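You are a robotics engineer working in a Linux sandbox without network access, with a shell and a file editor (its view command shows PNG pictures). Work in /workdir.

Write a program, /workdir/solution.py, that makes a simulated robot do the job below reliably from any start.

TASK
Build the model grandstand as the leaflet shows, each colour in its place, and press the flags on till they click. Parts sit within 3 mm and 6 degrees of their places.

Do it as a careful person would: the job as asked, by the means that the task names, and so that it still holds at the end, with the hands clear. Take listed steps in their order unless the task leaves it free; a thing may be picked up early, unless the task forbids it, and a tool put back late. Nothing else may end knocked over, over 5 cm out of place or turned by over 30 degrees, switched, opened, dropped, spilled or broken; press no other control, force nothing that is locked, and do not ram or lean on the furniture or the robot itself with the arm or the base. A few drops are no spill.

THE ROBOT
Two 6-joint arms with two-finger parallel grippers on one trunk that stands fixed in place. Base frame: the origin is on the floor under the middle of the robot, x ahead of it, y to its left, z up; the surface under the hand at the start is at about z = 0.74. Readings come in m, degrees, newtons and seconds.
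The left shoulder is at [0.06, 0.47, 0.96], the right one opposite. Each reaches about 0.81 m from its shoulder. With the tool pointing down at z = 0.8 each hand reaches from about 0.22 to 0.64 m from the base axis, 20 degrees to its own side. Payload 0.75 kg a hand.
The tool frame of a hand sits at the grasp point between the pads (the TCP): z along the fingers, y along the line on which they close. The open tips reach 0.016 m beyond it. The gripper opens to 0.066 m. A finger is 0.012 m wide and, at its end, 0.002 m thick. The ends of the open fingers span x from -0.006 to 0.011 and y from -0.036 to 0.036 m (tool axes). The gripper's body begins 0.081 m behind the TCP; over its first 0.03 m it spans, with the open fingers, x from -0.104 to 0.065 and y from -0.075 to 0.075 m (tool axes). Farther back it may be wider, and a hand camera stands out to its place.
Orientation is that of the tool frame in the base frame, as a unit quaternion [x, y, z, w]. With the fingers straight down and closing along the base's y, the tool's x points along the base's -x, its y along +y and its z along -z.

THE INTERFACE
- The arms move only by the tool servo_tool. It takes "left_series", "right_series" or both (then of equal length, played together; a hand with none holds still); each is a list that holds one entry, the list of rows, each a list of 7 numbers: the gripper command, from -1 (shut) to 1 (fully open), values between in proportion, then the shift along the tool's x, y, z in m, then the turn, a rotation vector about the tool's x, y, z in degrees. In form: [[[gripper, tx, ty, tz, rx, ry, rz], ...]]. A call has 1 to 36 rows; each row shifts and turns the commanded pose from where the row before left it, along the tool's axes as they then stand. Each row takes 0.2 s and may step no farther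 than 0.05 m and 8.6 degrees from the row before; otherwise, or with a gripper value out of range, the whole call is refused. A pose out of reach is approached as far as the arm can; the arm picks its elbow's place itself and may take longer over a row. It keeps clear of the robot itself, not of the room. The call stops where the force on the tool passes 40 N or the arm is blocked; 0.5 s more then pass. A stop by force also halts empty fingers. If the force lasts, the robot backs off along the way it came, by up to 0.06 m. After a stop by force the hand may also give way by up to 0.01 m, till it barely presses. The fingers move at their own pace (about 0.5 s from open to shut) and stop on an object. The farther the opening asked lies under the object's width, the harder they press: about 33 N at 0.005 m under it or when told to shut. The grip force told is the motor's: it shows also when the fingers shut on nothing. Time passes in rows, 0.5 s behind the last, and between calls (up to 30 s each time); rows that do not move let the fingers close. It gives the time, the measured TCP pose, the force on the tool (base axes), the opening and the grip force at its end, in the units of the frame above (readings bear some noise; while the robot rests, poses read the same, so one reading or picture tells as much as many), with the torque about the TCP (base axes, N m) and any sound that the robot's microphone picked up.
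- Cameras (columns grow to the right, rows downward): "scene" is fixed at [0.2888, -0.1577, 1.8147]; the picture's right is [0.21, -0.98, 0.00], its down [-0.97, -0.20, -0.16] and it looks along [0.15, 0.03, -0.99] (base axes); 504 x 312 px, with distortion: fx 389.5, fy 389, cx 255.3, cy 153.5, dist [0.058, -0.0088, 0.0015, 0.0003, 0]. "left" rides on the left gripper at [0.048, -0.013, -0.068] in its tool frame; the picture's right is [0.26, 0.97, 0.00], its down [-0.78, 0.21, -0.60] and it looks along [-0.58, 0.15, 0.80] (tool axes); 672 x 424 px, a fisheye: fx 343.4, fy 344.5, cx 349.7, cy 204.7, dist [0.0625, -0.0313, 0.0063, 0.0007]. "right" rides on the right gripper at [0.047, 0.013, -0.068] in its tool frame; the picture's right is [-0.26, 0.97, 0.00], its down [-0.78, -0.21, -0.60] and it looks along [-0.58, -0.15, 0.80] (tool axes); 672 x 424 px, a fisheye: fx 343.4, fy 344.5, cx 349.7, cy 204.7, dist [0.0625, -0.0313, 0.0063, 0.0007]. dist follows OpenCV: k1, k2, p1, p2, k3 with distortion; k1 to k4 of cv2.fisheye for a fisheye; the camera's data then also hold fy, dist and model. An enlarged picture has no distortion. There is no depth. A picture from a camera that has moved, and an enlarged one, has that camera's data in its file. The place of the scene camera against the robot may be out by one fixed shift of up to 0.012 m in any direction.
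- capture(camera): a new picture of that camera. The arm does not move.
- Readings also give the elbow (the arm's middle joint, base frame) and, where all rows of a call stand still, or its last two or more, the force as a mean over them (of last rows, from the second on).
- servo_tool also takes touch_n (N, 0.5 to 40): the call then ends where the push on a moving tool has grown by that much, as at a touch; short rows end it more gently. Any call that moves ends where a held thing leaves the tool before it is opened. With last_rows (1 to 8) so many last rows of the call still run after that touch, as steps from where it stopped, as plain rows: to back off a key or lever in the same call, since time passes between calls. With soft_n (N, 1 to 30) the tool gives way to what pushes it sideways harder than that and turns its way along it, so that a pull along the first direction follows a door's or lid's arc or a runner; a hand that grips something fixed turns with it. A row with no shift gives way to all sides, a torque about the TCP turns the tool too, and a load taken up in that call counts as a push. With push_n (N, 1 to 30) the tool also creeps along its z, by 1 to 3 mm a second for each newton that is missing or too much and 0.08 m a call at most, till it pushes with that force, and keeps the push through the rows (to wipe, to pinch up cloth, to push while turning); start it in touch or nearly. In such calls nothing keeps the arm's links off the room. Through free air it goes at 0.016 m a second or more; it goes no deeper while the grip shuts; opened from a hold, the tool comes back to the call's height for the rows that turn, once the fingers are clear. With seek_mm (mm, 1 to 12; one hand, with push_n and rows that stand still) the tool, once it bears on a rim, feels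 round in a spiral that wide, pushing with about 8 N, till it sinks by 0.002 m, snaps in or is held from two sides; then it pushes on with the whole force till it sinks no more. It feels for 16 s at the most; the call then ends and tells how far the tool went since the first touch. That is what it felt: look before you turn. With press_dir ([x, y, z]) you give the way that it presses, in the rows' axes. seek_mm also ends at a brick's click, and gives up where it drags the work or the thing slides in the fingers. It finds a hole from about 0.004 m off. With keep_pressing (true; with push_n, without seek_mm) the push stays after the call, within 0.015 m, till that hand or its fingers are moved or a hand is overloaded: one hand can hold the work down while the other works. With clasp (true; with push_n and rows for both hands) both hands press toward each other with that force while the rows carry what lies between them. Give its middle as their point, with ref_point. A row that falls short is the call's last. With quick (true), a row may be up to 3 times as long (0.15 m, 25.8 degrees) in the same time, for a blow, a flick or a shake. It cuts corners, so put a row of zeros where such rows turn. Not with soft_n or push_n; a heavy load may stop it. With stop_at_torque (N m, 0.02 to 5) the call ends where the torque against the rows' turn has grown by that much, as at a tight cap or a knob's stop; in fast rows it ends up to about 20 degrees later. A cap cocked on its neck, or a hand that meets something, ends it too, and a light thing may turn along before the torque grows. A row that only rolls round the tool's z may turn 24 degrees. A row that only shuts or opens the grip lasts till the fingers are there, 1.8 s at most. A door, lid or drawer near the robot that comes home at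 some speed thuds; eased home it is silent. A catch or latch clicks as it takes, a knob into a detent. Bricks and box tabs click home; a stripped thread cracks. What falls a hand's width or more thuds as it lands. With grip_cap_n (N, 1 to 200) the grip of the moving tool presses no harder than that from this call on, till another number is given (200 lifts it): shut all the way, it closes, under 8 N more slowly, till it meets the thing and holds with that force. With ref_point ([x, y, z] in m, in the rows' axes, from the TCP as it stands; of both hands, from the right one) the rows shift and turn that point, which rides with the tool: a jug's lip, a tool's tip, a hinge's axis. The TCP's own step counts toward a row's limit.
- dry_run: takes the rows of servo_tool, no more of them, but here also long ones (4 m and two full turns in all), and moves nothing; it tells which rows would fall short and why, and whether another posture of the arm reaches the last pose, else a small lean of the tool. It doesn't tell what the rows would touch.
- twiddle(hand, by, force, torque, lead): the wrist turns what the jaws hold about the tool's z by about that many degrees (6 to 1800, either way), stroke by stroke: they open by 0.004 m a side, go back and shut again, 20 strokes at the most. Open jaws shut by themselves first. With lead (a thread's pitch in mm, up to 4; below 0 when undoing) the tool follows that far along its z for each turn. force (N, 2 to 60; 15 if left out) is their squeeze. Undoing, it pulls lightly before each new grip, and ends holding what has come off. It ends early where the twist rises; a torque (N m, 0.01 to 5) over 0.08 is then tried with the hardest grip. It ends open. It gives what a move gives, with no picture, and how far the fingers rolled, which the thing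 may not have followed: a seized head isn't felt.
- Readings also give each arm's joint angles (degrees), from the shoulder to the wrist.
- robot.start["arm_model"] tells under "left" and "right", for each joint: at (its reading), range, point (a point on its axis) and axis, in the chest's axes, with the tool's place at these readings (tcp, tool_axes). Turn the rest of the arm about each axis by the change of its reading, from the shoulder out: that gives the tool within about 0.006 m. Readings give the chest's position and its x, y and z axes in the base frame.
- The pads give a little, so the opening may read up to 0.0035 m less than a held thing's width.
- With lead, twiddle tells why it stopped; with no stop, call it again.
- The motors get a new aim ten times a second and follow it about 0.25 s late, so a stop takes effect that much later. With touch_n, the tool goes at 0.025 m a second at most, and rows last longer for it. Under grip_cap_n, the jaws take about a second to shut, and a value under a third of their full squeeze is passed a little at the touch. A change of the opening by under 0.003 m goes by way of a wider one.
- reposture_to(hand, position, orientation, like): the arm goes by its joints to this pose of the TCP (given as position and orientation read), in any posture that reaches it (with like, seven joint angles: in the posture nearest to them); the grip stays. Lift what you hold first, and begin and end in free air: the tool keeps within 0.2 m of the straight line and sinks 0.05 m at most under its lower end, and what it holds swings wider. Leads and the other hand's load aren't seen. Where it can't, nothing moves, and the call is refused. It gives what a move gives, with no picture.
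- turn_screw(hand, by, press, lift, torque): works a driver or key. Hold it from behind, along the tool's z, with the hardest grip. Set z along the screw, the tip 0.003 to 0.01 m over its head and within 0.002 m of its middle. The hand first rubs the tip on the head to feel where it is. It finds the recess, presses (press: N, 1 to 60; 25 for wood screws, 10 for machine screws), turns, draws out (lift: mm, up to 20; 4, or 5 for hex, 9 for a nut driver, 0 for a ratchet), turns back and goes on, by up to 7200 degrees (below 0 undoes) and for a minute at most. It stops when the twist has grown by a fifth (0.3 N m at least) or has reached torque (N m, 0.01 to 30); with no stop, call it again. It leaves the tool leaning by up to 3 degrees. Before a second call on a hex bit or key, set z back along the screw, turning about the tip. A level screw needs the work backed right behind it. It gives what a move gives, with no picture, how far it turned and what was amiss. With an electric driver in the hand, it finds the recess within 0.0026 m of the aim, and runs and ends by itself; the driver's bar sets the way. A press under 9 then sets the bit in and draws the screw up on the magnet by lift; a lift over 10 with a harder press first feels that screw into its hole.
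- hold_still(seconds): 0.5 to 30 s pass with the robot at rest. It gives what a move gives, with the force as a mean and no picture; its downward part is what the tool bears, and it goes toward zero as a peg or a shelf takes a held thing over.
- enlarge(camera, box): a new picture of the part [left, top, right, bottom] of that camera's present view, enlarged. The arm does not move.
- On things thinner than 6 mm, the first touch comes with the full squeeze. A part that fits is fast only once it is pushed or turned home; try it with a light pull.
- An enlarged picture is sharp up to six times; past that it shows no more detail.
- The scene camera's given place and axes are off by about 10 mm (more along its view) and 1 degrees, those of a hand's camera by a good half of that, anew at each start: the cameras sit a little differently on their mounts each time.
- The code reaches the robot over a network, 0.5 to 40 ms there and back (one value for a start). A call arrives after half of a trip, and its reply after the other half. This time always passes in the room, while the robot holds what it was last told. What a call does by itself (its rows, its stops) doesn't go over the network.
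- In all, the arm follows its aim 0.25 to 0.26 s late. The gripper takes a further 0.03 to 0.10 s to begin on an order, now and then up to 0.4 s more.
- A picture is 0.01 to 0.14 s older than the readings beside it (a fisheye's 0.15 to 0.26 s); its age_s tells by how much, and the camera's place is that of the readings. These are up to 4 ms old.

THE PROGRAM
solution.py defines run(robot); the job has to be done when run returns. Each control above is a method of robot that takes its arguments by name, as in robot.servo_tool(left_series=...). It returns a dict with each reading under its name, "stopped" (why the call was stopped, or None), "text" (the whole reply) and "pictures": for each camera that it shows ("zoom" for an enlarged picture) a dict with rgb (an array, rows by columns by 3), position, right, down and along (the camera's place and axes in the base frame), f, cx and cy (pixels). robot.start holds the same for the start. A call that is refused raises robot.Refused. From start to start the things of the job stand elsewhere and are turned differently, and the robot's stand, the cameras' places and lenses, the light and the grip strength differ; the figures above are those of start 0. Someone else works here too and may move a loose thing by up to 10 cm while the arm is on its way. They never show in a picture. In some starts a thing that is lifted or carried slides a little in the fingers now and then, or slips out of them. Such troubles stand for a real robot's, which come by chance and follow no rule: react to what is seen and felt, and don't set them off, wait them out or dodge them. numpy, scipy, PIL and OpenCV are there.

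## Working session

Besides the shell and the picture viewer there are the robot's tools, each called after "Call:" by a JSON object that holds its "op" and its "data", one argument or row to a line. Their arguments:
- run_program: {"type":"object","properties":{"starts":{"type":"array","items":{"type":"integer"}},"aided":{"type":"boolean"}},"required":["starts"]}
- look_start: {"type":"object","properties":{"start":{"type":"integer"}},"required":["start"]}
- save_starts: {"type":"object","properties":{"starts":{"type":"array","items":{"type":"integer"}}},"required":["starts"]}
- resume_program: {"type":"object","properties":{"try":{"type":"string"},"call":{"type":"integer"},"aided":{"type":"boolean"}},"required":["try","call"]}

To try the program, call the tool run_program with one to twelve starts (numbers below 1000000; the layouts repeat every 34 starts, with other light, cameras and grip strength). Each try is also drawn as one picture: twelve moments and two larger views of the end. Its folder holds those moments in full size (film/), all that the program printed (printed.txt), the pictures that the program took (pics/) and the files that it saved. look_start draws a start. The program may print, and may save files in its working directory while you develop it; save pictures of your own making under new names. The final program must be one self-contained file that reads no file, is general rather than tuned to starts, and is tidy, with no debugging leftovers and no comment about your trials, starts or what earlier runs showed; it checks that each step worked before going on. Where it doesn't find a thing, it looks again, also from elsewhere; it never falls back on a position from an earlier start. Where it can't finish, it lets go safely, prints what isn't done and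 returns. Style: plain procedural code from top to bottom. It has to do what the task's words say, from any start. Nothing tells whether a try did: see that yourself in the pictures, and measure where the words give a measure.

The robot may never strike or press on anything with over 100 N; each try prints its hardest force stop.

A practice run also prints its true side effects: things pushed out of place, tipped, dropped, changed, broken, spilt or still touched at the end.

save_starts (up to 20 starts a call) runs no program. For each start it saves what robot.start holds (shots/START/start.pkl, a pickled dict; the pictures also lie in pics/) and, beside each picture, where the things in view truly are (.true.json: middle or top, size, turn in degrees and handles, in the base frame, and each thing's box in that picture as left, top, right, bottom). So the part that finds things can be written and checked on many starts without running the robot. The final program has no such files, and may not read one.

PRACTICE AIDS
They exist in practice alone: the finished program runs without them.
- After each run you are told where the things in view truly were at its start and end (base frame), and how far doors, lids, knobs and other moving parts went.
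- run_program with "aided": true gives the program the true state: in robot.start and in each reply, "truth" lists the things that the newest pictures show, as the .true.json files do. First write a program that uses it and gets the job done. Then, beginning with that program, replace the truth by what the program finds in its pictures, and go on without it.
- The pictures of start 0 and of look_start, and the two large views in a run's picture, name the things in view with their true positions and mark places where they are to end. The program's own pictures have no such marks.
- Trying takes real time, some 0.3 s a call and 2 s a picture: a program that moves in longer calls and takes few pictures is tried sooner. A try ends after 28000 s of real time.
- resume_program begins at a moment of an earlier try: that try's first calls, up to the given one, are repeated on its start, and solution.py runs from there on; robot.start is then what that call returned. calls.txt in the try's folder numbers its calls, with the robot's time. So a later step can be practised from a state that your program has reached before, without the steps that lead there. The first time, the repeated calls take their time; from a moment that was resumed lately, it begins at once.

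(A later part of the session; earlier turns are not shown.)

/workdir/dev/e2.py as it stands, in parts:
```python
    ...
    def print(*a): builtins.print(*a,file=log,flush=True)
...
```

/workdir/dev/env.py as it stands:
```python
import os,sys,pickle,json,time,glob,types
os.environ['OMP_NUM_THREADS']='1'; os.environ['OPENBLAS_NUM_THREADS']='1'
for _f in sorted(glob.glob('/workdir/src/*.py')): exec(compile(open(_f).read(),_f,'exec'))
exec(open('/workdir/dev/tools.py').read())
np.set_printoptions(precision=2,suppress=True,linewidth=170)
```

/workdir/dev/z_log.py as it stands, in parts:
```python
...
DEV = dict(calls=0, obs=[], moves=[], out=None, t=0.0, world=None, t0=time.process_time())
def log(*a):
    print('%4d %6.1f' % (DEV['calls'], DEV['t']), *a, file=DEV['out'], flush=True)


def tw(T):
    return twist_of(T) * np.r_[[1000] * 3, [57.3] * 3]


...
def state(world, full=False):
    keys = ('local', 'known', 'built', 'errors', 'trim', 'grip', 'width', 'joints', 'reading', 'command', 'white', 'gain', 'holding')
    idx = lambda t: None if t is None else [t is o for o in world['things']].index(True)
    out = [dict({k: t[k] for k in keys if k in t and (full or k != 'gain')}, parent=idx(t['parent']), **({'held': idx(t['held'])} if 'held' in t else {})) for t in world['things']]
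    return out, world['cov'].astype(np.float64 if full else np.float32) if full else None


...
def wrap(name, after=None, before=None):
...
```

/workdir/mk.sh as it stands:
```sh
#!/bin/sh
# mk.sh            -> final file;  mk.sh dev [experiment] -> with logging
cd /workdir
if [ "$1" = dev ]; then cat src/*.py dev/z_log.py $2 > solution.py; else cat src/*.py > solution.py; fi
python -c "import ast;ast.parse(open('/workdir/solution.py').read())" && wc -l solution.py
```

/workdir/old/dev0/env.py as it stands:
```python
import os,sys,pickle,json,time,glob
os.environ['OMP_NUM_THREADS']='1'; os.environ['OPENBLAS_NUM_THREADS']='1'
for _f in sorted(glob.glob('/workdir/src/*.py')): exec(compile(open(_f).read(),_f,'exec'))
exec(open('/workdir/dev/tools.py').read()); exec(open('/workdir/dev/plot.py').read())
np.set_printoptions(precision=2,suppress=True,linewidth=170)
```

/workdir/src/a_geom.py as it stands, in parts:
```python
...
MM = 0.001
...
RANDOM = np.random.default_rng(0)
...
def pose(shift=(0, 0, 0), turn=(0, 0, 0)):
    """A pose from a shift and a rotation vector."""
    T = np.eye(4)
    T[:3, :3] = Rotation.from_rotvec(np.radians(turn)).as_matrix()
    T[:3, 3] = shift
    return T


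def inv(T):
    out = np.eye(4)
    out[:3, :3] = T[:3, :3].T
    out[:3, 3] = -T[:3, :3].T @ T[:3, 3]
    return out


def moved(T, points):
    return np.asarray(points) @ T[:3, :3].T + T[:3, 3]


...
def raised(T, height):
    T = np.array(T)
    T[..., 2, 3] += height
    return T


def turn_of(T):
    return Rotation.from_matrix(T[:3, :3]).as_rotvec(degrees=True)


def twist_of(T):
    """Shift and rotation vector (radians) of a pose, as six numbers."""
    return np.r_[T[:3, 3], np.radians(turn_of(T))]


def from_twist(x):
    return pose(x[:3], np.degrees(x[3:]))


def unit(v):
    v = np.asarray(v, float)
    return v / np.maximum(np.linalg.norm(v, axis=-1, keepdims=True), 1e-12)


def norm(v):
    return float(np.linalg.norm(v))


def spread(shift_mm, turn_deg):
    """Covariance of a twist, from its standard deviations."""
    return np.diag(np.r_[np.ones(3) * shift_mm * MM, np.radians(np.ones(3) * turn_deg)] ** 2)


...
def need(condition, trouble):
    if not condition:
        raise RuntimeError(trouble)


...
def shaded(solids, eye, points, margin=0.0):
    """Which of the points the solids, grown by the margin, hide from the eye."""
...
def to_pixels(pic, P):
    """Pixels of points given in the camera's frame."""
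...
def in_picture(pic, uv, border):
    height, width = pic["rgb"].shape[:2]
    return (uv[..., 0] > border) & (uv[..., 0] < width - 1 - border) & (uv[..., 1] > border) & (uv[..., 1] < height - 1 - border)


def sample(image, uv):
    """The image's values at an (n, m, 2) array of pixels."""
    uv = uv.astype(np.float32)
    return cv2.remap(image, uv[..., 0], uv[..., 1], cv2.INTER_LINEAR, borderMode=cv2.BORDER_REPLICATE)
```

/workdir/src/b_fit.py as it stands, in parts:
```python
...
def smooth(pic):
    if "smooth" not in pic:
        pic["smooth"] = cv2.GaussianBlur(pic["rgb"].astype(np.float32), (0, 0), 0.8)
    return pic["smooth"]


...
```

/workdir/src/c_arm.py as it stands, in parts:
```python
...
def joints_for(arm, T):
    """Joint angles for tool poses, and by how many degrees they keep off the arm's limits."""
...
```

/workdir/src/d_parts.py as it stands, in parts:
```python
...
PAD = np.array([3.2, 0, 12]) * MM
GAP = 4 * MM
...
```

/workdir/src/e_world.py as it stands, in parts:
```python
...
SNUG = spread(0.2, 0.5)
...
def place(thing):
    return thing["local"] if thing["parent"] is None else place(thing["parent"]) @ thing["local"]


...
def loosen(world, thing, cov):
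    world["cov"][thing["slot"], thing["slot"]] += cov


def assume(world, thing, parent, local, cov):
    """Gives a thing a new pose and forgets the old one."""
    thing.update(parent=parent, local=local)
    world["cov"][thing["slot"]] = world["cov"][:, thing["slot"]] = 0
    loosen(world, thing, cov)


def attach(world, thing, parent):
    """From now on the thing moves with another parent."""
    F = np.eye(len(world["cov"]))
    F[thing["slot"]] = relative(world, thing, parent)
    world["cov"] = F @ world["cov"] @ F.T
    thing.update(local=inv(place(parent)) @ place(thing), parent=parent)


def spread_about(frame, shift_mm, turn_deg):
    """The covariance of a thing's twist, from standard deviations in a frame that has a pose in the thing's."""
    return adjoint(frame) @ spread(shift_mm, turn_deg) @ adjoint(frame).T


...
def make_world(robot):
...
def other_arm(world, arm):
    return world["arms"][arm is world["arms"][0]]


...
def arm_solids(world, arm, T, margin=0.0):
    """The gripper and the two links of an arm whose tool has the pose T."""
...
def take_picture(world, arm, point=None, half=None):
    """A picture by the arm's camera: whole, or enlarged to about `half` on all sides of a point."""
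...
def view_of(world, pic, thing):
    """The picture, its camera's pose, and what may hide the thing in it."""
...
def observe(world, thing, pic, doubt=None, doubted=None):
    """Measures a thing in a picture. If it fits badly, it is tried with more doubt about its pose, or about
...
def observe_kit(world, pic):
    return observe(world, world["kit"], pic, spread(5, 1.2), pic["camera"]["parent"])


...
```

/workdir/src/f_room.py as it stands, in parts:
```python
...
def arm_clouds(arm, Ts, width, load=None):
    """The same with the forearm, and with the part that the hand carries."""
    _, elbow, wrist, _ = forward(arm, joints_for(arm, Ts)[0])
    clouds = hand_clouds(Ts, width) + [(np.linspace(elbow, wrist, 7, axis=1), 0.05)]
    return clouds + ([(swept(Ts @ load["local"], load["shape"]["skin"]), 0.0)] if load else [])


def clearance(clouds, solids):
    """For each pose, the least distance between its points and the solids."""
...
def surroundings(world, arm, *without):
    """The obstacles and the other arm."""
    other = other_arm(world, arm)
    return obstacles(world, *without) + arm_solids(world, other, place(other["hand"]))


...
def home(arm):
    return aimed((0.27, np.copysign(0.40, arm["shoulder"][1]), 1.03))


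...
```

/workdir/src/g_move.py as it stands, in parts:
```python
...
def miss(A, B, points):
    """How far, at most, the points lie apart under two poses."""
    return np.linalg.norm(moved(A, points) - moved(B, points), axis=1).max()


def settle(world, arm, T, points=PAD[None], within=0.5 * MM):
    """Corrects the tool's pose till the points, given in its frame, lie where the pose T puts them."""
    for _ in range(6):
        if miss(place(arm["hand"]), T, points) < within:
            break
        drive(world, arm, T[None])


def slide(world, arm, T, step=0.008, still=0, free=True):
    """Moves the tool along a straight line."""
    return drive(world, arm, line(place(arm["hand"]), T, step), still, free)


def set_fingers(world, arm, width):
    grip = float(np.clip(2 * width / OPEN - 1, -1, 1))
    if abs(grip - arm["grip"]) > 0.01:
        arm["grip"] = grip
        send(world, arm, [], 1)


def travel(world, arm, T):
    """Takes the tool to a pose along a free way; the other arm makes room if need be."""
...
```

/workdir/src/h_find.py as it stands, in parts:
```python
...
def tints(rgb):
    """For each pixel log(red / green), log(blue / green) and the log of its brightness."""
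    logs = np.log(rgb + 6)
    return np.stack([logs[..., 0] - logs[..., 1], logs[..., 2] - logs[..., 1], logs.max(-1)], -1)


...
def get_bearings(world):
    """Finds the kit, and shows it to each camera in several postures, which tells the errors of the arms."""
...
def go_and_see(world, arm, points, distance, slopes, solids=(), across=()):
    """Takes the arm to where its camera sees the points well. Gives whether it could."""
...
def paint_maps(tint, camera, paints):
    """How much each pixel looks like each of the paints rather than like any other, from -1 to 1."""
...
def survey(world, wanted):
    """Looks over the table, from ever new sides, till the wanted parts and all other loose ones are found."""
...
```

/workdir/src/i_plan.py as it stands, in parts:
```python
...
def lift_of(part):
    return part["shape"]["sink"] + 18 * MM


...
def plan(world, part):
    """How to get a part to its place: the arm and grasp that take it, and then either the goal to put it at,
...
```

```bash
cd /workdir; cat src/i_plan.py; cat /tmp/a.py
```

```text
# ---------------------------------------------------------------- choosing grasps

def places_along(a, b):
    """Places for a finger's pad between two edges."""
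    insets = np.array([3, 4.5] if b - a < 0.02 else [4.5, 8]) * MM
    insets = insets[insets < (b - a) / 2 - 0.7 * MM]
    return np.r_[a + insets, b - insets, np.linspace(a, b, 2 * int((b - a) / 0.035) + 3)[1:-1]]


def grasps_of(shape):
    """All useful ways to pinch a part: the tool's pose in the part's frame, the width between the fingers,
    how far to back off to be clear of the part, and a cost."""
    if "grasps" in shape:
        return shape["grasps"]
    pad = np.array([(-4.7, 0, 3.3), (4.7, 0, 3.3), (-3, 0, -2), (3, 0, -2), (0, 0, 1)]) * MM
    found = []
    for *spans, axis, turn, penalty in shape["pinches"]:
        low, high = np.array(spans).T * MM
        lines = [places_along(a, b) for a, b in zip(low, high)]
        lines[axis] = [(low[axis] + high[axis]) / 2]
        facing = np.roll(np.eye(3), axis - 1, axis=0)
        R = np.concatenate([facing @ about(1, np.arange(0, 360, 15.0)) @ about(2, flip) for flip in (0.0, 180.0)])
        Gs = poses(R, np.array(list(itertools.product(*lines)))[:, None]).reshape(-1, 4, 4)
        inside = np.delete(np.minimum(swept(Gs, pad) - low, high - swept(Gs, pad)), axis, -1).min(-1)
        Gs = pose(turn=(0, 0, turn)) @ Gs
        cost = penalty + np.mean(np.clip(1 - inside / (2 * MM), 0, 2.5) ** 2, 1)
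        cost += np.sum(((Gs[:, :3, 3] - shape["hold"][0]) / shape["hold"][1]) ** 2, 1)
        keep = cost < cost.min() + 3.5
        found.append((Gs[keep] @ pose(-PAD), np.full(keep.sum(), high[axis] - low[axis]), cost[keep]))
    Gs, width, cost = map(np.concatenate, zip(*found))
    keep = np.ones(len(Gs), bool)
    for back in (0, 0.012, 0.03):
        keep[keep] = clearance(hand_clouds(Gs[keep] @ pose((0, 0, -back)), width[keep] + 2 * GAP), shape["bulk"]) > 2.2 * MM
    Gs, width, cost = Gs[keep], width[keep], cost[keep]
    skin = (shape["skin"] - Gs[:, None, :3, 3]) @ Gs[:, :3, :3]
    between = np.where(np.abs(skin[..., 0] - PAD[0]) < 0.02, 0.016 - skin[..., 2], 0).max(1)
    shape["grasps"] = dict(G=Gs, width=width, back=np.maximum(between + 0.012, 0.03), cost=cost)
    return shape["grasps"]


def some(grasps, ids):
    return {key: value[ids] for key, value in grasps.items()}


def reach_costs(arm, Ts, back, lift):
    """What it costs the arm to come to each tool pose from behind and to leave it upward; infinite out of reach."""
    behind = Ts @ poses(np.eye(3), -back[..., None] * UP)
    room = np.min([joints_for(arm, T)[1] for T in (Ts, behind, raised(Ts, lift))], 0)
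    return np.where(room > 0, 1.5 * np.exp(-room.clip(0) / 6) + 0.6 * (1 + Ts[..., 2, 2]), np.inf)


def room_costs(arm, Ts, grasps, lift, solids):
    """What it costs that the hand comes near other things on that way."""
    wide = grasps["width"] + 2 * GAP
    room = clearance(arm_clouds(arm, Ts, wide), solids)
    for share, height in ((0.3, 0), (0.6, 0), (1, 0), (0, lift / 2), (0, lift)):
        fits = room > -1 * MM
        if fits.any():
            on_way = raised(Ts @ poses(np.eye(3), -share * grasps["back"][:, None] * UP), height)[fits]
            room[fits] = np.minimum(room[fits], clearance(arm_clouds(arm, on_way, (wide if share else grasps["width"])[fits]), solids) - 2 * MM * share)
    return np.where(room > -1 * MM, 2.5 * np.exp(-room / (1.5 * MM)) + np.exp(-room / (8 * MM)), np.inf)


def costs_at(arm, T, grasps, lift, solids, most=500):
    """For each grasp, what it costs the arm to take the part from the pose T, or to leave it there."""
    Ts = T @ grasps["G"]
    cost = reach_costs(arm, Ts, grasps["back"], lift)
    order = np.argsort(cost + grasps["cost"])[:np.isfinite(cost).sum()]
    out = np.full(len(Ts), np.inf)
    for first in range(0, len(order), 300):
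        if np.isfinite(out).sum() < most:
            ids = order[first:first + 300]
            out[ids] = cost[ids] + room_costs(arm, Ts[ids], some(grasps, ids), lift, solids)
    return out


def varied(grasps, cost, count):
    """The cheapest grasps, passing over those much like a cheaper one."""
    cost, ids, G = cost.copy(), [], grasps["G"]
    while len(ids) < count and np.isfinite(cost).any():
        ids.append(cost.argmin())
        apart = np.linalg.norm(G[:, :3, 3] + G[:, :3, :3] @ PAD - moved(G[ids[-1]], PAD), axis=1)
        cost[(np.abs(G[:, :3, :3] - G[ids[-1], :3, :3]).max((1, 2)) < 0.1) & (apart < 0.02)] = np.inf
    return np.array(ids, int)


def goals_of(part):
    return [part["goal"] @ pose(turn=(0, 0, turn)) for turn in part["shape"]["turns"]]


def lift_of(part):
    return part["shape"]["sink"] + 18 * MM


def free_spots(world, part, solids):
    """Upright poses on clear places of the mat and the table."""
    kit = place(world["kit"])
    spots = np.array([(x, y, ground(world, np.array([x, y, 0]))) for x in (-0.16, -0.125, -0.09, 0.0, 0.06)
                      for y in np.r_[np.arange(-0.39, 0.4, 0.04), -0.48]])
    Ts = kit @ poses(np.eye(3), spots)
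    level = [s for s in solids if s["corners"][:, 2].max() > kit[2, 3] + (MAT + 2) * MM]
    clear = clearance([(swept(Ts, np.array([(0, 0, 0.005), (0, 0, 0.04)])), 0.0)], level) > 0.03
    return (Ts[clear & (spots[:, 2] < -5 * MM), None] @ poses(about(2, np.arange(0, 360, 30.0)), 0)).reshape(-1, 4, 4)


def air_spots(part):
    """Poses in free air between the two arms."""
    turns = Rotation.create_group("I").as_matrix()
    turns = np.concatenate([about(2, np.arange(0, 360, 30.0)), turns])
    middles = np.array([(x, y, z) for x in (0.32, 0.4) for y in (-0.08, 0.0, 0.08) for z in (0.87, 0.93)])
    return (poses(turns, middles[:, None]) @ pose(-part["shape"]["middle"])).reshape(-1, 4, 4)


def hands_apart(first, second):
    """The room between two hands on one part, for each pair of their grasps."""
    room = np.zeros((len(first["G"]), len(second["G"])))
    for k, (G, width, back) in enumerate(zip(first["G"], first["width"], first["back"])):
        solids = gripper_solids(G, width + GAP) + gripper_solids(G @ pose((0, 0, -back / 2)), width + 2 * GAP)
        room[k] = np.min([clearance(hand_clouds(second["G"] @ poses(np.eye(3), -share * second["back"][:, None] * UP),
                                                second["width"] + 2 * GAP), solids) for share in (0, 0.5, 1)], 0)
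    return room


def best_relay(part, giver, first, taker, second, spots, in_air, solids):
    """The cheapest way to pass the part from one of the first grasps to one of the second, at one of the spots."""
    pair = first["cost"][:, None] + second["cost"]
    if in_air:
        room = hands_apart(first, second)
        pair = pair + np.where(room > 2 * MM, 3 * np.exp(-room / (6 * MM)), np.inf)
    lift = 0.0 if in_air else 20 * MM
    give, take = (reach_costs(arm, spots[:, None] @ grasps["G"], grasps["back"], lift) for arm, grasps in ((giver, first), (taker, second)))
    extra = 0.5 * (1 - spots[:, 2, 2]) + 10 * (spots[:, 2, 3] - spots[:, 2, 3].min())
    best = (np.inf,)
    bounds = np.array([(pair + a[:, None] + b).min() for a, b in zip(give, take)]) + extra
    for k in np.argsort(bounds)[:40]:
        if bounds[k] + 0.3 >= best[0]:
            break
        if in_air and clearance([(swept(spots[k:k + 1], part["shape"]["skin"]), 0.0)], solids)[0] < 0.025:
            continue
        ends = []
        for arm, grasps, cost in ((giver, first, give[k]), (taker, second, take[k])):
            ids = np.flatnonzero(np.isfinite(cost))
            cost[ids] += room_costs(arm, spots[k] @ grasps["G"][ids], some(grasps, ids), lift, solids)
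            ends.append(cost)
        total = pair + ends[0][:, None] + ends[1] + extra[k]
        i, j = np.unravel_index(total.argmin(), total.shape)
        if total[i, j] < best[0]:
            best = total[i, j], some(first, i), spots[k], some(second, j)
    return best


def plan(world, part):
    """How to get a part to its place: the arm and grasp that take it, and then either the goal to put it at,
    or a spot at which it is set down or passed to the other hand."""
    grasps, solids, lift = grasps_of(part["shape"]), obstacles(world, part), lift_of(part)
    holder = next((arm for arm in world["arms"] if arm["held"] is part), None)
    takes, plans = [], []
    for arm in [holder] if holder else world["arms"]:
        own = dict(some(dict(arm["grasp"], G=inv(part["local"])), None), cost=np.zeros(1)) if holder else grasps
        cost = own["cost"] + (0 if holder else costs_at(arm, place(part), grasps, lift, solids, 1500))
        own = some(dict(own, cost=cost), np.isfinite(cost))
        takes.append((arm, own))
        for goal in goals_of(part) if len(own["G"]) else []:
            cost = own["cost"] + costs_at(arm, place(part["support"]) @ goal, own, lift, solids, 200)
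            plans.append(dict(cost=cost.min(), arm=arm, grasp=some(own, cost.argmin()), goal=goal))
    if min([p["cost"] for p in plans], default=np.inf) > (12 if holder else 5.5):
        for taker in world["arms"]:
            cost = grasps["cost"] + np.min([costs_at(taker, place(part["support"]) @ goal, grasps, lift, solids, 300) for goal in goals_of(part)], 0)
            second = some(dict(grasps, cost=cost), varied(grasps, cost, 50))
            for arm, own in takes:
                first = some(own, varied(own, own["cost"], 30))
                if len(first["G"]) and len(second["G"]):
                    for in_air in [False] * part["shape"]["stands"] + [True] * (arm is not taker):
                        spots = air_spots(part) if in_air else free_spots(world, part, solids)
                        cost, *relay = best_relay(part, arm, first, taker, second, spots, in_air, solids)
                        if relay:
                            plans.append(dict(cost=cost + 2 * in_air, arm=arm, grasp=relay[0], spot=relay[1], taker=taker if in_air else None, regrasp=relay[2]))
    best = min(plans, key=lambda p: p["cost"], default=None)
    need(best and np.isfinite(best["cost"]), f"no hand can bring the {part['name']} to its place")
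    return best
exec(open('/workdir/dev/env.py').read())
W0=fake_world(0)
for p in W0['parts']: grasps_of(p['shape'])
for s in map(int,sys.argv[1:]):
    w=truth_world(s); t0=time.time(); print('start',s,true_kit(s)[:2,3])
    for p,p0 in zip(w['parts'],W0['parts']):
        p['shape']=p0['shape']
        if p['known']:
            t=time.time()
            try: pl=plan(w,p); print('  %-17s'%p['name'],pdesc(w,p,pl),'%.1fs'%(time.time()-t))
            except RuntimeError as e: print('  %-17s FAIL'%p['name'],np.round(tw(p['local'])))
        p.update(parent=p['support'],local=p['goal'],known=True,built=True)
```

```bash
cd /workdir; cat dev/env.py dev/tools.py dev/z_log.py dev/x1.py
```

```text
import os,sys,pickle,json,time,glob,types
os.environ['OMP_NUM_THREADS']='1'; os.environ['OPENBLAS_NUM_THREADS']='1'
for _f in sorted(glob.glob('/workdir/src/*.py')): exec(compile(open(_f).read(),_f,'exec'))
exec(open('/workdir/dev/tools.py').read())
np.set_printoptions(precision=2,suppress=True,linewidth=170)
sys.path.insert(0,'/workdir')
from montage import montage
def loadpic(run,idx,start=None):
    d=glob.glob('/workdir/runs/%03d_start%s'%(run,'*' if start is None else start))[0]
    f=glob.glob(d+'/pics/%03d_*.json'%idx)[0]
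    c=json.load(open(f)); c={k:(np.array(v) if isinstance(v,list) else v) for k,v in c.items()}
    c['rgb']=cv2.imread(f[:-4]+'png')[:,:,::-1].copy(); return c
def save(img,out='/tmp/m.png'): cv2.imwrite(out,np.ascontiguousarray(img[:,:,::-1]))
def tile(ims,cols,out='/tmp/m.png',scale=1.0,labels=None): montage([np.ascontiguousarray(i[:,:,::-1]) for i in ims],cols,out,scale,labels)
def draw(img,view,model,T,col=(255,0,255),sc=1,most=1500):
    ids,c=visible_edges(view,model,T,most)
    if len(ids):
        for u,v in outline(view,model,T,ids,c)['uv']: cv2.circle(img,(int(((u+.5)*sc-.5)*16),int(((v+.5)*sc-.5)*16)),10,col,-1,cv2.LINE_AA,4)
    return img
def big(pic,sc=1,gam=1):
    im=cv2.resize(pic['rgb'],None,fx=sc,fy=sc,interpolation=cv2.INTER_CUBIC)
    return im if gam==1 else (255*(im/255.)**gam).astype(np.uint8)
def rundata(run,start='*'): return pickle.load(open(glob.glob('/workdir/runs/%03d_start%s'%(run,start))[0]+'/data.pkl','rb'))
def tw(T): return twist_of(T)*np.r_[[1000]*3,[57.3]*3]
def truth(s):
    out={}
    for f in glob.glob('/workdir/shots/%d/pics/*.true.json'%s):
        for t in json.load(open(f))['things']: out[(t['name'],tuple(t['centre']))]=t
    return list(out.values())
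def true_kit(s):
    fr=max([t['centre'] for t in truth(s) if 'frame' in t['name']],key=lambda c:c[1]); return pose([fr[0]-0.075,fr[1]+0.18,0.7637])
def fake_world(s):
    return make_world(types.SimpleNamespace(start=pickle.load(open('/workdir/shots/%d/start.pkl'%s,'rb'))))
def _restore(world, st):
    for t, s in zip(world['things'], st[0]):
        t.update(s)
        for k in ('parent', 'held'):
            if k in s: t[k] = None if s[k] is None else world['things'][s[k]]
    if st[1] is not None: world['cov'] = block_diag(st[1].astype(float),np.zeros((len(world['cov'])-len(st[1]),)*2))
class Run:
    def __init__(s,run,start):
        s.run,s.start=run,start; s.obs,s.moves,s.final,st=rundata(run,start)
        s.w=make_world(types.SimpleNamespace(start=st)); s.taken={o['index']:o for o in s.obs if o.get('thing') is None and 'pin' not in o}
        _restore(s.w,s.final)
        files=sorted(int(os.path.basename(f).split('_')[0]) for f in glob.glob('/workdir/runs/%03d_start%s/pics/*.png'%(run,start)))
        files=[f for f in files if f>0]; s.file=dict(zip(sorted(s.taken)[::-1],files[::-1]))
    def part(s,name): return next(t for t in s.w['things'] if t.get('name')==name)
    def pic(s,i,restore=True):
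        o=s.taken[i]
        if restore: _restore(s.w,o['state'])
        return dict(loadpic(s.run,s.file[i],s.start),camera=s.w['arms'][o['arm']]['camera'],turn=o['turn'],index=i)
    def at(s,o): _restore(s.w,o['state'])
def truth_world(s):
    w=fake_world(s); K=true_kit(s); w['kit'].update(local=K,known=True); P=w['parts']
    for a in w['arms']: a['joints']=joints_for(a,home(a))[0]; locate(a)
    T=truth(s); 
    def setp(p,t):
        z=t['centre'][2]-K[2,3]; R=pose(turn=(0,0,t['yaw']+90))
        if t.get('tilt',0)>60: R=R@pose(turn=(0,90,0))
        p.update(known=True,local=pose(np.array(t['centre'])-K[:3,3])@R@pose(-p['shape']['middle']))
        low=moved(p['local'],p['shape']['corners'])[:,2].min(); p['local'][2,3]+=ground(w,p['local'][:3,3])-low
    tr=[]
    for f in glob.glob('/workdir/shots/%d/pics/*.true.json'%s):
        l=json.load(open(f))['things']
        if len([t for t in l if 'row' in t['name']])>len([t for t in tr if 'row' in t['name']]) : tr=l
    for p,t in zip(P[3:6],[t for t in tr if 'row' in t['name']]): setp(p,t)
    for p,t in zip(P[6:9],[t for t in T if 'figure' in t['name']]): setp(p,t)
    r=[t for t in T if 'grandstand roof' in t['name']]
    if r: setp(P[16],r[0])
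    else: P[16].update(known=True,local=pose((0.058,0.28,MAT*MM)))
    if glob.glob('/workdir/runs/015_start%d'%s):
        R=Run(15,s)
        for k in (17,18):
            if R.w['parts'][k]['known']: P[k].update(known=True,local=R.w['parts'][k]['local'])
    w['leaflet']['local']=pose((0,{15:-0.05,16:0.06,1:-0.08}.get(s,0),0))@w['leaflet']['local']
    return w
def gdesc(T):
    z=T[:3,2]; return 'tilt %d az %d'%(np.degrees(np.arccos(-z[2])),np.degrees(np.arctan2(z[1],z[0])))
def pdesc(w,p,pl):
    g=pl['grasp']; s='%s %.1f pad %s %s'%(pl['arm']['name'][0].upper(),pl['cost'],np.round(moved(g['G'],PAD)*1000).astype(int).tolist(),gdesc(place(p)@g['G']))
    if 'goal' in pl: return s+' > '+gdesc(place(p['support'])@pl['goal']@g['G'])
    return s+(' AIR ' if pl['taker'] else ' REST ')+str(np.round(tw(pl['spot'])).astype(int).tolist())


# ======== development logging
import pickle, time, traceback, os
np.set_printoptions(precision=2, suppress=True, linewidth=200)
DEV = dict(calls=0, obs=[], moves=[], out=None, t=0.0, world=None, t0=time.process_time())


def log(*a):
    print('%4d %6.1f' % (DEV['calls'], DEV['t']), *a, file=DEV['out'], flush=True)


def tw(T):
    return twist_of(T) * np.r_[[1000] * 3, [57.3] * 3]


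class Spy:
    def __init__(self, robot):
        self.robot, self.start = robot, robot.start
        self.Refused = robot.Refused

    def __getattr__(self, name):
        def call(**k):
            r = getattr(self.robot, name)(**k)
            DEV['calls'] += 1
            DEV['t'] = r.get('t', DEV['t']) or DEV['t']
            for p in (r.get('pictures') or {}).values():
                p['index'] = DEV['calls']
            if name == 'servo_tool':
                n = [x for x in k if x.endswith('series')][0][:-7]
                DEV['moves'].append((DEV['calls'], n, len(k[n + '_series'][0]), r[n + '_position'], r[n + '_ft_force'], r[n + '_width'], r['text']))
                words = [l for l in r['text'].split('\n') if not l.startswith(('left_', 'right_', 't:', 'chest'))]
                if r['stopped'] or any(w in r['text'] for w in ('sound', 'short', 'click', 'thud')):
                    log('REPLY', n, r['stopped'], ' | '.join(words)[:300])
            return r
        return call


def state(world, full=False):
    keys = ('local', 'known', 'built', 'errors', 'trim', 'grip', 'width', 'joints', 'reading', 'command', 'white', 'gain', 'holding')
    idx = lambda t: None if t is None else [t is o for o in world['things']].index(True)
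    out = [dict({k: t[k] for k in keys if k in t and (full or k != 'gain')}, parent=idx(t['parent']), **({'held': idx(t['held'])} if 'held' in t else {})) for t in world['things']]
    return out, world['cov'].astype(np.float64 if full else np.float32) if full else None


def restore(world, st):
    for t, s in zip(world['things'], st[0]):
        t.update(s)
        for k in ('parent', 'held'):
            if k in s:
                t[k] = None if s[k] is None else world['things'][s[k]]
    if st[1] is not None:
        world['cov'] = st[1].astype(float)


def wrap(name, after=None, before=None):
    f = globals()[name]

    def g(*a, **k):
        if before: before(*a, **k)
        r = f(*a, **k)
        if after: after(r, *a, **k)
        return r
    globals()[name] = g


def _match(r, world, thing, pic, around=None):
    d = tw(inv(place(thing)) @ r['pose'])
    log('  fit', pic.get('index'), 'LR'[pic['camera'] is world['arms'][1]['camera']], thing['name'], 'score %.2f n %d strain %.1f' % (r['score'], r['count'], r['strain']), 'd', d, 'sd', np.sqrt(np.diag(r['cov'])) * np.r_[[1000] * 3, [57.3] * 3])
    DEV['obs'].append(dict(index=pic.get('index'), arm=int(pic['camera'] is world['arms'][1]['camera']), turn=pic['turn'], thing=thing['name'], pose=r['pose'], prior=r['prior'], score=r['score'], state=state(world)))


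def _pic(r, world, arm, *a, **k):
    DEV['obs'].append(dict(index=r.get('index'), arm=int(arm is world['arms'][1]), turn=r['turn'], thing=None, state=state(world, DEV.get('full'))))


def _pin(r, world, pic, part, spot, reach):
    log('pin', pic['index'], part['name'], r, np.round(spot * 1000), tw(part['local']) if r else '')
    DEV['obs'].append(dict(index=pic['index'], pin=part['name'], spot=spot, ok=r, thing=None, state=state(world)))


wrap('match', _match)
wrap('take_picture', _pic)
wrap('pin_down', _pin)
wrap('make_world', lambda r, robot: DEV.update(world=r))
wrap('observe_fingers', lambda r, world, arm, pic: log('fingers', arm['name'], r, tw(inv(arm['mount']) @ arm['camera']['local'])))
_run = globals().get('run')


def finish():
    pickle.dump((DEV['obs'], DEV['moves'], state(DEV['world'], True), {k: v for k, v in DEV['start'].items()}), open('data.pkl', 'wb'))
    log('cpu %.0f' % (time.process_time() - DEV['t0']))


def run(robot):
    DEV['out'] = open('log.txt', 'w')
    DEV['start'] = {k: ({c: {a: b for a, b in p.items()} for c, p in v.items()} if k == 'pictures' else v) for k, v in robot.start.items()}
    try:
        globals().get('experiment', _run)(Spy(robot))
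    except Exception:
        print(traceback.format_exc()[-600:])
        log(traceback.format_exc())
    finish()
def experiment(robot):
    DEV['full']=True
    world=make_world(robot)
    get_bearings(world)
    log('kit',tw(place(world['kit'])),[a['errors']*np.r_[[1000]*3,[1]*10] for a in world['arms']],[a['trim'] for a in world['arms']])
    survey(world,world['parts'])
    print('missing',[p['name'] for p in world['parts'] if not p['known']],DEV['calls'])
```

View /workdir/start0/pics/000_scene.png

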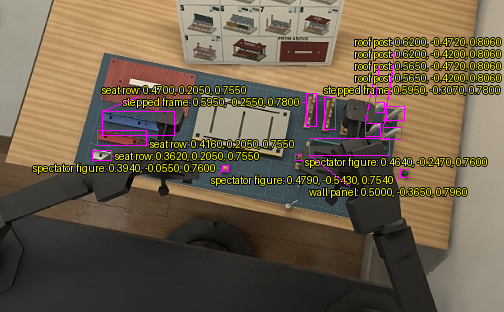

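```bash
cd /workdir; (time python /tmp/a.py 0 14) 2>&1 | tail -50
```

```text
start 0 [ 0.52 -0.08]
  left frame        R 7.8 pad [13, 0, 37] tilt 0 az 0 AIR [337, 91, 842, 43, 0, -112] 1.4s
  middle frame      R 1.1 pad [13, 0, 37] tilt 15 az 0 > tilt 15 az 0 0.5s
  right frame       R 2.5 pad [18, 0, 49] tilt 0 az 0 > tilt 0 az 0 0.2s
  red row           L 7.3 pad [0, 0, 6] tilt 0 az -90 REST [360, 15, 746, 0, 0, 0] 2.7s
  white row         L 12.0 pad [0, 0, 6] tilt 0 az -90 REST [360, 15, 746, 0, 0, 0] 1.6s
  blue row          L 13.1 pad [0, 0, 6] tilt 0 az -90 REST [360, 15, 746, 0, 0, -90] 1.1s
  yellow figure     R 1.7 pad [0, 0, 15] tilt 0 az -176 > tilt 0 az 0 0.4s
  green figure      R 2.9 pad [-2, 0, 13] tilt 15 az 151 > tilt 15 az 0 0.2s
  orange figure     R 3.2 pad [0, 0, 19] tilt 14 az 7 > tilt 14 az 90 0.2s
  wall              R 1.7 pad [0, -16, 92] tilt 30 az 90 > tilt 30 az 90 0.5s
  yellow board      R 3.8 pad [0, -31, 28] tilt 0 az -90 > tilt 0 az -90 0.6s
  green board       R 2.9 pad [0, -15, 28] tilt 0 az -90 > tilt 0 az -90 0.6s
  back left post    R 6.0 pad [0, 0, 108] tilt 30 az 90 AIR [400, 0, 810, 0, 0, 0] 1.9s
  front left post   R 1.1 pad [0, 0, 104] tilt 29 az 0 > tilt 29 az 89 0.5s
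  back right post   R 0.9 pad [0, 0, 98] tilt 15 az 0 > tilt 15 az 89 0.9s
  front right post  R 0.4 pad [0, 0, 85] tilt 15 az 0 > tilt 15 az 0 1.0s
  roof              L 4.2 pad [0, 32, 18] tilt 45 az -90 > tilt 45 az -90 0.1s
  left flag         R 6.4 pad [0, 0, 10] tilt 0 az -38 REST [430, -555, 740, 0, 0, 180] 3.1s
  right flag        R 2.7 pad [0, 0, 10] tilt 0 az -106 > tilt 0 az 74 0.3s
start 14 [ 0.52 -0.02]
  left frame        FAIL [  75. -180.  -18.    0.    0.    0.]
  middle frame      R 2.8 pad [-8, 0, 40] tilt 15 az 0 > tilt 15 az 0 0.4s
  right frame       R 2.9 pad [18, 0, 57] tilt 15 az 0 > tilt 15 az 0 0.2s
  red row           L 5.8 pad [0, 29, 6] tilt 15 az -87 > tilt 14 az -90 3.4s
  white row         FAIL [-158.  280.  -18.    0.    0.    0.]
  blue row          FAIL [-50. 280. -18.   0.   0.   0.]
  yellow figure     R 2.5 pad [0, 0, 17] tilt 15 az 21 > tilt 15 az 0 0.3s
  green figure      R 3.0 pad [-2, 0, 17] tilt 45 az -155 > tilt 45 az 0 0.3s
  orange figure     FAIL [ 143. -383.  -24.   -0.   -0. -146.]
  wall              R 2.5 pad [0, -32, 96] tilt 44 az 90 > tilt 44 az 90 0.4s
  yellow board      R 5.9 pad [0, -15, 28] tilt 14 az 90 > tilt 14 az 90 1.1s
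  green board       R 3.0 pad [0, -15, 28] tilt 0 az -90 > tilt 0 az -90 0.6s
  back left post    R 5.4 pad [0, 0, 108] tilt 30 az 90 AIR [400, 0, 810, 0, 0, 0] 2.1s
  front left post   R 1.9 pad [0, 0, 108] tilt 44 az 90 > tilt 44 az 90 0.3s
  back right post   R 1.2 pad [0, 0, 98] tilt 30 az -90 > tilt 30 az 90 0.8s
  front right post  R 0.4 pad [0, 0, 85] tilt 15 az 0 > tilt 15 az 0 0.9s
  roof              L 1.3 pad [0, 0, 18] tilt 45 az -90 > tilt 45 az -90 0.2s
  left flag         R 6.2 pad [0, 0, 10] tilt 0 az -87 REST [360, -15, 746, 0, 0, 60] 3.2s
  right flag        R 4.3 pad [0, 0, 10] tilt 29 az 64 > tilt 30 az 105 0.1s

real	0m41.820s
user	0m41.292s
sys	0m0.429s
```

```bash
cd /workdir; cat > src/j_job.py <<'EOF'


# ---------------------------------------------------------------- taking and leaving parts

def about_pad(arm, shift_mm, turn_deg):
    """The covariance of a held part's twist, from standard deviations at the pads, in the tool's axes."""
    return spread_about(inv(arm["held"]["local"]) @ pose(PAD), shift_mm, turn_deg)


def shows_paint(world, pic, part):
    """Whether the part's paint shows where the part is believed to be, as far as that place can be seen."""
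    _, camera, blockers = view_of(world, pic, part)
    own = [s for s, paint in zip(part["shape"]["bulk"], part["shape"]["paints"]) if paint == "own"]
    points = moved(place(part), np.concatenate([s["middle"] + k * (s["corners"] - s["middle"]) for s in own for k in (0.3, 0.6)]))
    uv = to_pixels(pic, moved(inv(camera), points))
    uv = uv[in_picture(pic, uv, 2) & ~shaded(blockers, camera[:3, 3], points, 1 * MM)]
    return len(uv) < 5 or (paint_maps(tints(sample(smooth(pic), uv[None])), pic["camera"], [part["paint"]]) > 0).mean() > 0.25


def inspect(world, arm, part, doubt, point=None, half=None):
    """Measures the kit, the part's support and the part in a new picture. Gives how well the part fits."""
    pic = take_picture(world, arm, point, half)
    observe_kit(world, pic)
    if part["support"] is not world["kit"] and part["support"]["built"]:
        observe(world, part["support"], pic)
    score = observe(world, part, pic, doubt)
    return score if score is None or score > 0.7 or shows_paint(world, pic, part) else 0.0


def middle_of(part):
    return moved(place(part), part["shape"]["middle"])


def go_home(world, arm):
    if miss(place(arm["hand"]), home(arm), PAD[None]) > 0.03:
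        travel(world, arm, home(arm))


def stand_off(world, arm, T):
    """The nearest pose above or behind a tool pose that leaves room for the errors of a long move."""
    steps = np.array(list(itertools.product((0, 0.015, 0.03), (0, 0.01, 0.02, 0.035, 0.05))))
    Ts = np.array([raised(T @ pose((0, 0, -back)), height) for back, height in steps])
    room = clearance(arm_clouds(arm, Ts, arm["width"], arm["held"]), surroundings(world, arm, arm["held"]))
    return Ts[np.argmax(room.clip(None, 0.014) - steps @ (0.1, 0.05) - (joints_for(arm, Ts)[1] < 0))]


def let_go(world, arm):
    """Opens the fingers a little and draws them back."""
    part, arm["held"] = arm["held"], None
    set_fingers(world, arm, arm["grasp"]["width"] + 2 * GAP)
    if part["parent"] is arm["hand"]:
        attach(world, part, world["kit"])
    slide(world, arm, place(arm["hand"]) @ pose((0, 0, -arm["grasp"]["back"])), still=1)


def take(world, arm, part, grasp):
    """Grips a part that lies, stands or is held out by the other hand, and brings it clear."""
    other, shape, G = other_arm(world, arm), part["shape"], grasp["G"]
    behind, doubt = G @ pose((0, 0, -grasp["back"])), spread_about(pose(shape["middle"]), 3, 4)
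    if not other["held"]:
        go_home(world, other)
    set_fingers(world, arm, grasp["width"] + 2 * GAP)
    travel(world, arm, stand_off(world, arm, place(part) @ behind))
    score = inspect(world, arm, part, doubt)
    if shape["radius"] < 0.04:
        score = inspect(world, arm, part, doubt, middle_of(part), 0.04)
    part["known"] = score is None or score > 0.4 or other["held"] is part
    need(part["known"], f"the {part['name']} is no longer where it was")
    slide(world, arm, place(part) @ behind)
    settle(world, arm, place(part) @ behind, within=1.2 * MM)
    slide(world, arm, place(part) @ G @ pose((0, 0, -2 * MM)), 0.006, 1)
    inspect(world, arm, part, None, moved(place(arm["hand"]), PAD), 0.045)
    settle(world, arm, place(part) @ G)
    off = twist_of(inv(G @ pose(PAD)) @ inv(place(part)) @ place(arm["hand"]) @ pose(PAD))
    need(norm(off[:3]) < 2.5 * MM, f"the fingers don't get to the {part['name']}")
    set_fingers(world, arm, 0.0)
    if abs(arm["width"] + 1 * MM - grasp["width"]) > 2.5 * MM:
        set_fingers(world, arm, grasp["width"] + 2 * GAP)
        slide(world, arm, place(arm["hand"]) @ pose((0, 0, -grasp["back"])))
        part["known"] = other["held"] is part
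        need(False, f"the fingers missed the {part['name']}")
    arm.update(held=part, grasp=grasp)
    part["local"] = inv(G @ pose(PAD) @ from_twist(off * (1, 0, 1, 0.5, 1, 0)) @ pose(-PAD))
    assume(world, part, arm["hand"], part["local"], about_pad(arm, (1, 0.4, 1), (1.5, 2.5, 1)))
    if other["held"]:
        let_go(world, other)
        go_home(world, other)
    else:
        slide(world, arm, raised(place(arm["hand"]), lift_of(part) + 4 * MM), 0.006, 2, free=False)
    observe(world, part, take_picture(world, arm), about_pad(arm, 4, 8))


def carry(world, arm, T):
    """Takes the held part to a pose, or a little off it where room is scarce."""
    travel(world, arm, stand_off(world, arm, T @ inv(arm["held"]["local"])))


def set_down(world, arm, spot):
    """Stands the held part on a clear spot."""
    part = arm["held"]
    local = inv(place(world["kit"])) @ spot
    go_home(world, other_arm(world, arm))
    carry(world, arm, raised(spot, 20 * MM))
    for height in (4 * MM, -1.5 * MM):
        inspect(world, arm, part, about_pad(arm, 4, 8))
        T = raised(place(world["kit"]) @ local, height) @ inv(part["local"])
        slide(world, arm, T, 0.005, 1, free=height > 0)
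        if height > 0:
            settle(world, arm, T, moved(part["local"], part["shape"]["feet"]), 0.8 * MM)
    let_go(world, arm)
    assume(world, part, world["kit"], local, spread((2, 2, 0.3), (0.5, 0.5, 2)))


# ---------------------------------------------------------------- putting parts in

def off_goal(part, goal):
    """By how much each of the part's feet lies off its place."""
    feet = part["shape"]["feet"]
    return moved(inv(place(part["support"])) @ place(part), feet) - moved(goal, feet)


def put_in(world, arm, goal):
    """Lines the held part up over its place, with the other camera looking on from the side, and puts it in."""
    part, helper = arm["held"], other_arm(world, arm)
    shape, sink = part["shape"], part["shape"]["sink"]

    def over(height, aside=(0, 0)):
        return place(part["support"]) @ pose((*aside, height)) @ goal

    def move(height, aside=(0, 0), free=True):
        T = over(height, aside) @ inv(part["local"])
        slide(world, arm, T, 0.005 if free else 0.002, 1, free)
        if free:
            settle(world, arm, T, moved(part["local"], shape["feet"]), 0.35 * MM)
        else:
            loosen(world, arm["hand"], spread(0.7, 0.2))
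            loosen(world, part, about_pad(arm, 0.5, 1))

    def measure(*arms):
        for each in arms:
            inspect(world, each, part, about_pad(arm, 4, 8), moved(over(sink), (0, 0, 0.008)), 0.03 + 0.8 * shape["radius"])
        return off_goal(part, goal)

    go_home(world, helper)
    carry(world, arm, over(lift_of(part)))
    loosen(world, part, about_pad(arm, 0.3, 0.5))
    points = np.concatenate([moved(over(height), shape["feet"]) for height in (sink + 1 * MM, sink + 12 * MM)])
    lowered = [s for height in (0, sink) for s in arm_solids(world, arm, over(height) @ inv(part["local"]))]
    sight = unit(points.mean(0) - moved(over(sink) @ inv(part["local"]), arm["camera"]["local"][:3, 3]))
    watchers = [arm] + [helper] * go_and_see(world, helper, points, 0.14 + 0.8 * shape["radius"], (30, 20, 42, 55), lowered, [sight])
    measure(*watchers)
    move(sink + 6 * MM, (-2 * MM, 0))
    for attempt in range(5):
        aside = RANDOM.normal(size=2) * 0.25 * MM * attempt
        for _ in range(4):
            move(sink + 2 * MM, aside)
            if np.abs(measure(*watchers) - (*aside, sink + 2 * MM)).max(0) @ (1, 1, 0.3) < 0.8 * MM:
                break
        move(sink - 4 * MM, aside, False)
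        if measure(*watchers)[:, 2].max() < sink - 2 * MM:
            break
    else:
        move(lift_of(part))
        need(False, f"the {part['name']} doesn't go in")
    for press in (1.5 * MM, 3 * MM, 5 * MM):
        move(-press, free=False)
        if measure(*watchers)[:, 2].max() < 0.8 * MM:
            break
    let_go(world, arm)
    loosen(world, part, spread(1, 1.5))
    measure(*watchers)
    part["built"] = np.linalg.norm(off_goal(part, goal), axis=1).max() < 2 * MM
    need(part["built"], f"the {part['name']} doesn't sit right")
    assume(world, part, part["support"], part["goal"], SNUG)


def next_step(world, part):
    """Does what comes next to get the part into its place."""
    if not part["known"]:
        survey(world, [part])
        need(part["known"], f"the {part['name']} is not to be seen")
    step = plan(world, part)
    arm = step["arm"]
    if not arm["held"]:
        take(world, arm, part, step["grasp"])
    elif "goal" in step:
        put_in(world, arm, step["goal"])
    elif step["taker"]:
        go_home(world, step["taker"])
        carry(world, arm, step["spot"])
        loosen(world, part, about_pad(arm, 0.3, 0.5))
        take(world, step["taker"], part, step["regrasp"])
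    else:
        set_down(world, arm, step["spot"])


def recover(world):
    """After a mishap: notes what the hands have lost, and draws them back."""
    for arm in world["arms"]:
        if arm["held"] and arm["width"] < arm["grasp"]["width"] - 3 * MM:
            attach(world, arm["held"], world["kit"])
            arm["held"]["known"], arm["held"] = False, None


def build(world, part):
    troubles = 0
    for _ in range(16):
        try:
            next_step(world, part)
        except RuntimeError as trouble:
            print(trouble)
            troubles += 1
            recover(world)
        if part["built"] or troubles > 3:
            break
    return part["built"]
EOF
cat >> dev/z_log.py <<'EOF'


def _step(r, world, part):
    g = r['grasp']
    z = (place(part) @ g['G'])[:3, 2]
    log('PLAN', part['name'], r['arm']['name'], '%.1f' % r['cost'], 'pad', moved(g['G'], PAD) * 1000, 'w %.1f' % (g['width'] * 1000), 'tilt %d az %d' % (np.degrees(np.arccos(-z[2])), np.degrees(np.arctan2(z[1], z[0]))), 'goal' if 'goal' in r else ('AIR' if r['taker'] else 'REST', tw(r['spot'])))


def _off(r, part, goal):
    log('   off', part['name'], 'min', r.min(0) * 1000, 'max', r.max(0) * 1000, 'tw', tw(inv(goal) @ inv(place(part['support'])) @ place(part)))


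def _drive(r, world, arm, Ts, still=0, free=True):
    log('   drive', arm['name'][0], len(Ts), 'free' if free else 'CONTACT', 'miss', (place(arm['hand'])[:3, 3] - Ts[-1][:3, 3]) * 1000, '%.2f' % norm(turn_of(inv(Ts[-1]) @ place(arm['hand']))), 'F', np.array(r[arm['name'] + '_ft_force']), 'w %.1f' % (arm['width'] * 1000))


def snap(world, part):
    DEV['obs'].append(dict(index=DEV['calls'], step=part['name'], thing=None, pin=None, state=state(world, True), grasps=[a.get('grasp') for a in world['arms']]))
    log('STEP', part['name'])


wrap('plan', _step)
wrap('off_goal', _off)
wrap('drive', _drive)
wrap('next_step', None, snap)
wrap('set_fingers', lambda r, world, arm, width: log('   fingers', arm['name'][0], '%.1f -> %.1f' % (width * 1000, arm['width'] * 1000)))
wrap('shows_paint', lambda r, world, pic, part: r or log('   NO PAINT', part['name']))
wrap('recover', None, lambda world: log('TROUBLE', traceback.format_exc().splitlines()[-1]))
EOF
cat > dev/x2.py <<'EOF'
def experiment(robot):
    DEV['full']=True
    world=make_world(robot)
    get_bearings(world)
    survey(world,world['parts'])
    print('missing',[p['name'] for p in world['parts'] if not p['known']],DEV['calls'])
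    for k in (0,1,2,9,11,15):
        p=world['parts'][k]
        for _ in range(4):
            try: next_step(world,p)
            except RuntimeError as e:
                print(e); recover(world)
                if 'sit right' in str(e): break
            if p['built']: break
        if any(a['held'] for a in world['arms']): break
    for a in world['arms']: go_home(world,a)
EOF
./mk.sh dev dev/x2.py
```

```text
1908 solution.py
```

Call:
{"op": "run_program", "data": {
  "starts": [1,3]
}}

```text
start 1: the program ran to its end; ended at 135 s after 119 calls; force stops 0; side effects: none; picture: runs/016_start1/film.png
truly, at the start (base frame, m): stepped frame middle [0.495, -0.255, 0.78], turned -90.0 degrees; stepped frame middle [0.495, -0.307, 0.78], turned -90.0 degrees; stepped frame middle [0.495, -0.359, 0.78], turned -90.0 degrees; seat row middle [0.316, 0.205, 0.755], turned -90.0 degrees; spectator figure middle [0.451, -0.591, 0.754], turned 69.0 degrees; seat row middle [0.262, 0.205, 0.755], turned -90.0 degrees; spectator figure middle [0.282, -0.032, 0.76], turned 131.0 degrees; seat row middle [0.37, 0.205, 0.755], turned -90.0 degrees; spectator figure middle [0.288, 0.001, 0.76], turned 94.0 degrees; wall panel middle [0.4, -0.365, 0.796], turned -90.0 degrees; advert board middle [0.338, -0.43, 0.762], turned -90.0 degrees; advert board middle [0.338, -0.295, 0.762], turned -90.0 degrees; roof post middle [0.465, -0.42, 0.806], turned -90.0 degrees; roof post middle [0.465, -0.472, 0.806], turned -90.0 degrees; roof post middle [0.52, -0.42, 0.806], turned -90.0 degrees; roof post middle [0.52, -0.472, 0.806], turned -90.0 degrees
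truly, at the end (base frame, m): stepped frame middle [0.42, 0.005, 0.786], turned -90.0 degrees; stepped frame middle [0.495, -0.307, 0.78], turned -90.0 degrees; stepped frame middle [0.495, -0.359, 0.78], turned -90.0 degrees; seat row middle [0.316, 0.205, 0.755], turned -90.0 degrees; spectator figure middle [0.451, -0.591, 0.754], turned 69.0 degrees; seat row middle [0.262, 0.205, 0.755], turned -90.0 degrees; spectator figure middle [0.282, -0.032, 0.76], turned 131.0 degrees; seat row middle [0.37, 0.205, 0.755], turned -90.0 degrees; spectator figure middle [0.288, 0.001, 0.76], turned 94.0 degrees; wall panel middle [0.4, -0.365, 0.796], turned -90.0 degrees; advert board middle [0.338, -0.295, 0.762], turned -90.0 degrees; roof post middle [0.465, -0.42, 0.806], turned -90.0 degrees; roof post middle [0.465, -0.472, 0.806], turned -90.0 degrees; roof post middle [0.52, -0.42, 0.806], turned -90.0 degrees; roof post middle [0.52, -0.472, 0.806], turned -90.0 degrees; grandstand roof middle [0.478, 0.205, 0.759], turned -90.0 degrees
missing [] 46
put_in(world, arm, step["goal"])
    ~~~~~~^^^^^^^^^^^^^^^^^^^^^^^^^^
  File "solution.py", line 1716, in put_in
    measure(*watchers)
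    ~~~~~~~^^^^^^^^^^^
  File "solution.py", line 1686, in measure
    inspect(world, each, part, about_pad(arm, 4, 8), moved(over(sink), (0, 0, 0.008)), 0.03 + 0.8 * shape["radius"])
                               ~~~~~~~~~^^^^^^^^^^^
  File "solution.py", line 1552, in about_pad
    return spread_about(inv(arm["held"]["local"]) @ pose(PAD), shift_mm, turn_deg)
                            ~~~~~~~~~~~^^^^^^^^^
TypeError: 'NoneType' object is not subscriptable

start 3: the program ran to its end; ended at 166 s after 125 calls; force stops 0; side effects: none; picture: runs/016_start3/film.png
truly, at the start (base frame, m): stepped frame middle [0.545, -0.255, 0.78], turned -90.0 degrees; stepped frame middle [0.545, -0.307, 0.78], turned -90.0 degrees; stepped frame middle [0.545, -0.359, 0.78], turned -90.0 degrees; seat row middle [0.35, 0.23, 0.755], turned 85.0 degrees; spectator figure middle [0.476, -0.562, 0.754], turned 177.0 degrees; seat row middle [0.268, 0.252, 0.753], turned 89.0 degrees; spectator figure middle [0.352, -0.225, 0.76], turned 158.0 degrees; seat row middle [0.42, 0.205, 0.755], turned -90.0 degrees; spectator figure middle [0.284, -0.407, 0.76], turned -29.0 degrees; wall panel middle [0.45, -0.365, 0.796], turned -90.0 degrees; advert board middle [0.388, -0.43, 0.762], turned -90.0 degrees; advert board middle [0.388, -0.295, 0.762], turned -90.0 degrees; roof post middle [0.515, -0.42, 0.806], turned -90.0 degrees; roof post middle [0.515, -0.472, 0.806], turned -90.0 degrees; roof post middle [0.57, -0.42, 0.806], turned -90.0 degrees; roof post middle [0.57, -0.472, 0.806], turned -90.0 degrees
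truly, at the end (base frame, m): stepped frame middle [0.47, 0.005, 0.786], turned -90.0 degrees; stepped frame middle [0.545, -0.307, 0.78], turned -90.0 degrees; stepped frame middle [0.545, -0.359, 0.78], turned -90.0 degrees; seat row middle [0.35, 0.23, 0.755], turned 85.0 degrees; spectator figure middle [0.476, -0.562, 0.754], turned 177.0 degrees; seat row middle [0.268, 0.252, 0.753], turned 90.0 degrees; spectator figure middle [0.352, -0.225, 0.76], turned 158.0 degrees; seat row middle [0.42, 0.205, 0.755], turned -90.0 degrees; spectator figure middle [0.284, -0.407, 0.76], turned -29.0 degrees; wall panel middle [0.45, -0.365, 0.796], turned -90.0 degrees; advert board middle [0.388, -0.43, 0.762], turned -90.0 degrees; advert board middle [0.388, -0.295, 0.762], turned -90.0 degrees; roof post middle [0.515, -0.42, 0.806], turned -90.0 degrees; roof post middle [0.515, -0.472, 0.806], turned -90.0 degrees; roof post middle [0.57, -0.42, 0.806], turned -90.0 degrees; roof post middle [0.57, -0.472, 0.806], turned -90.0 degrees
missing [] 59
put_in(world, arm, step["goal"])
    ~~~~~~^^^^^^^^^^^^^^^^^^^^^^^^^^
  File "solution.py", line 1716, in put_in
    measure(*watchers)
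    ~~~~~~~^^^^^^^^^^^
  File "solution.py", line 1686, in measure
    inspect(world, each, part, about_pad(arm, 4, 8), moved(over(sink), (0, 0, 0.008)), 0.03 + 0.8 * shape["radius"])
                               ~~~~~~~~~^^^^^^^^^^^
  File "solution.py", line 1552, in about_pad
    return spread_about(inv(arm["held"]["local"]) @ pose(PAD), shift_mm, turn_deg)
                            ~~~~~~~~~~~^^^^^^^^^
TypeError: 'NoneType' object is not subscriptable
```

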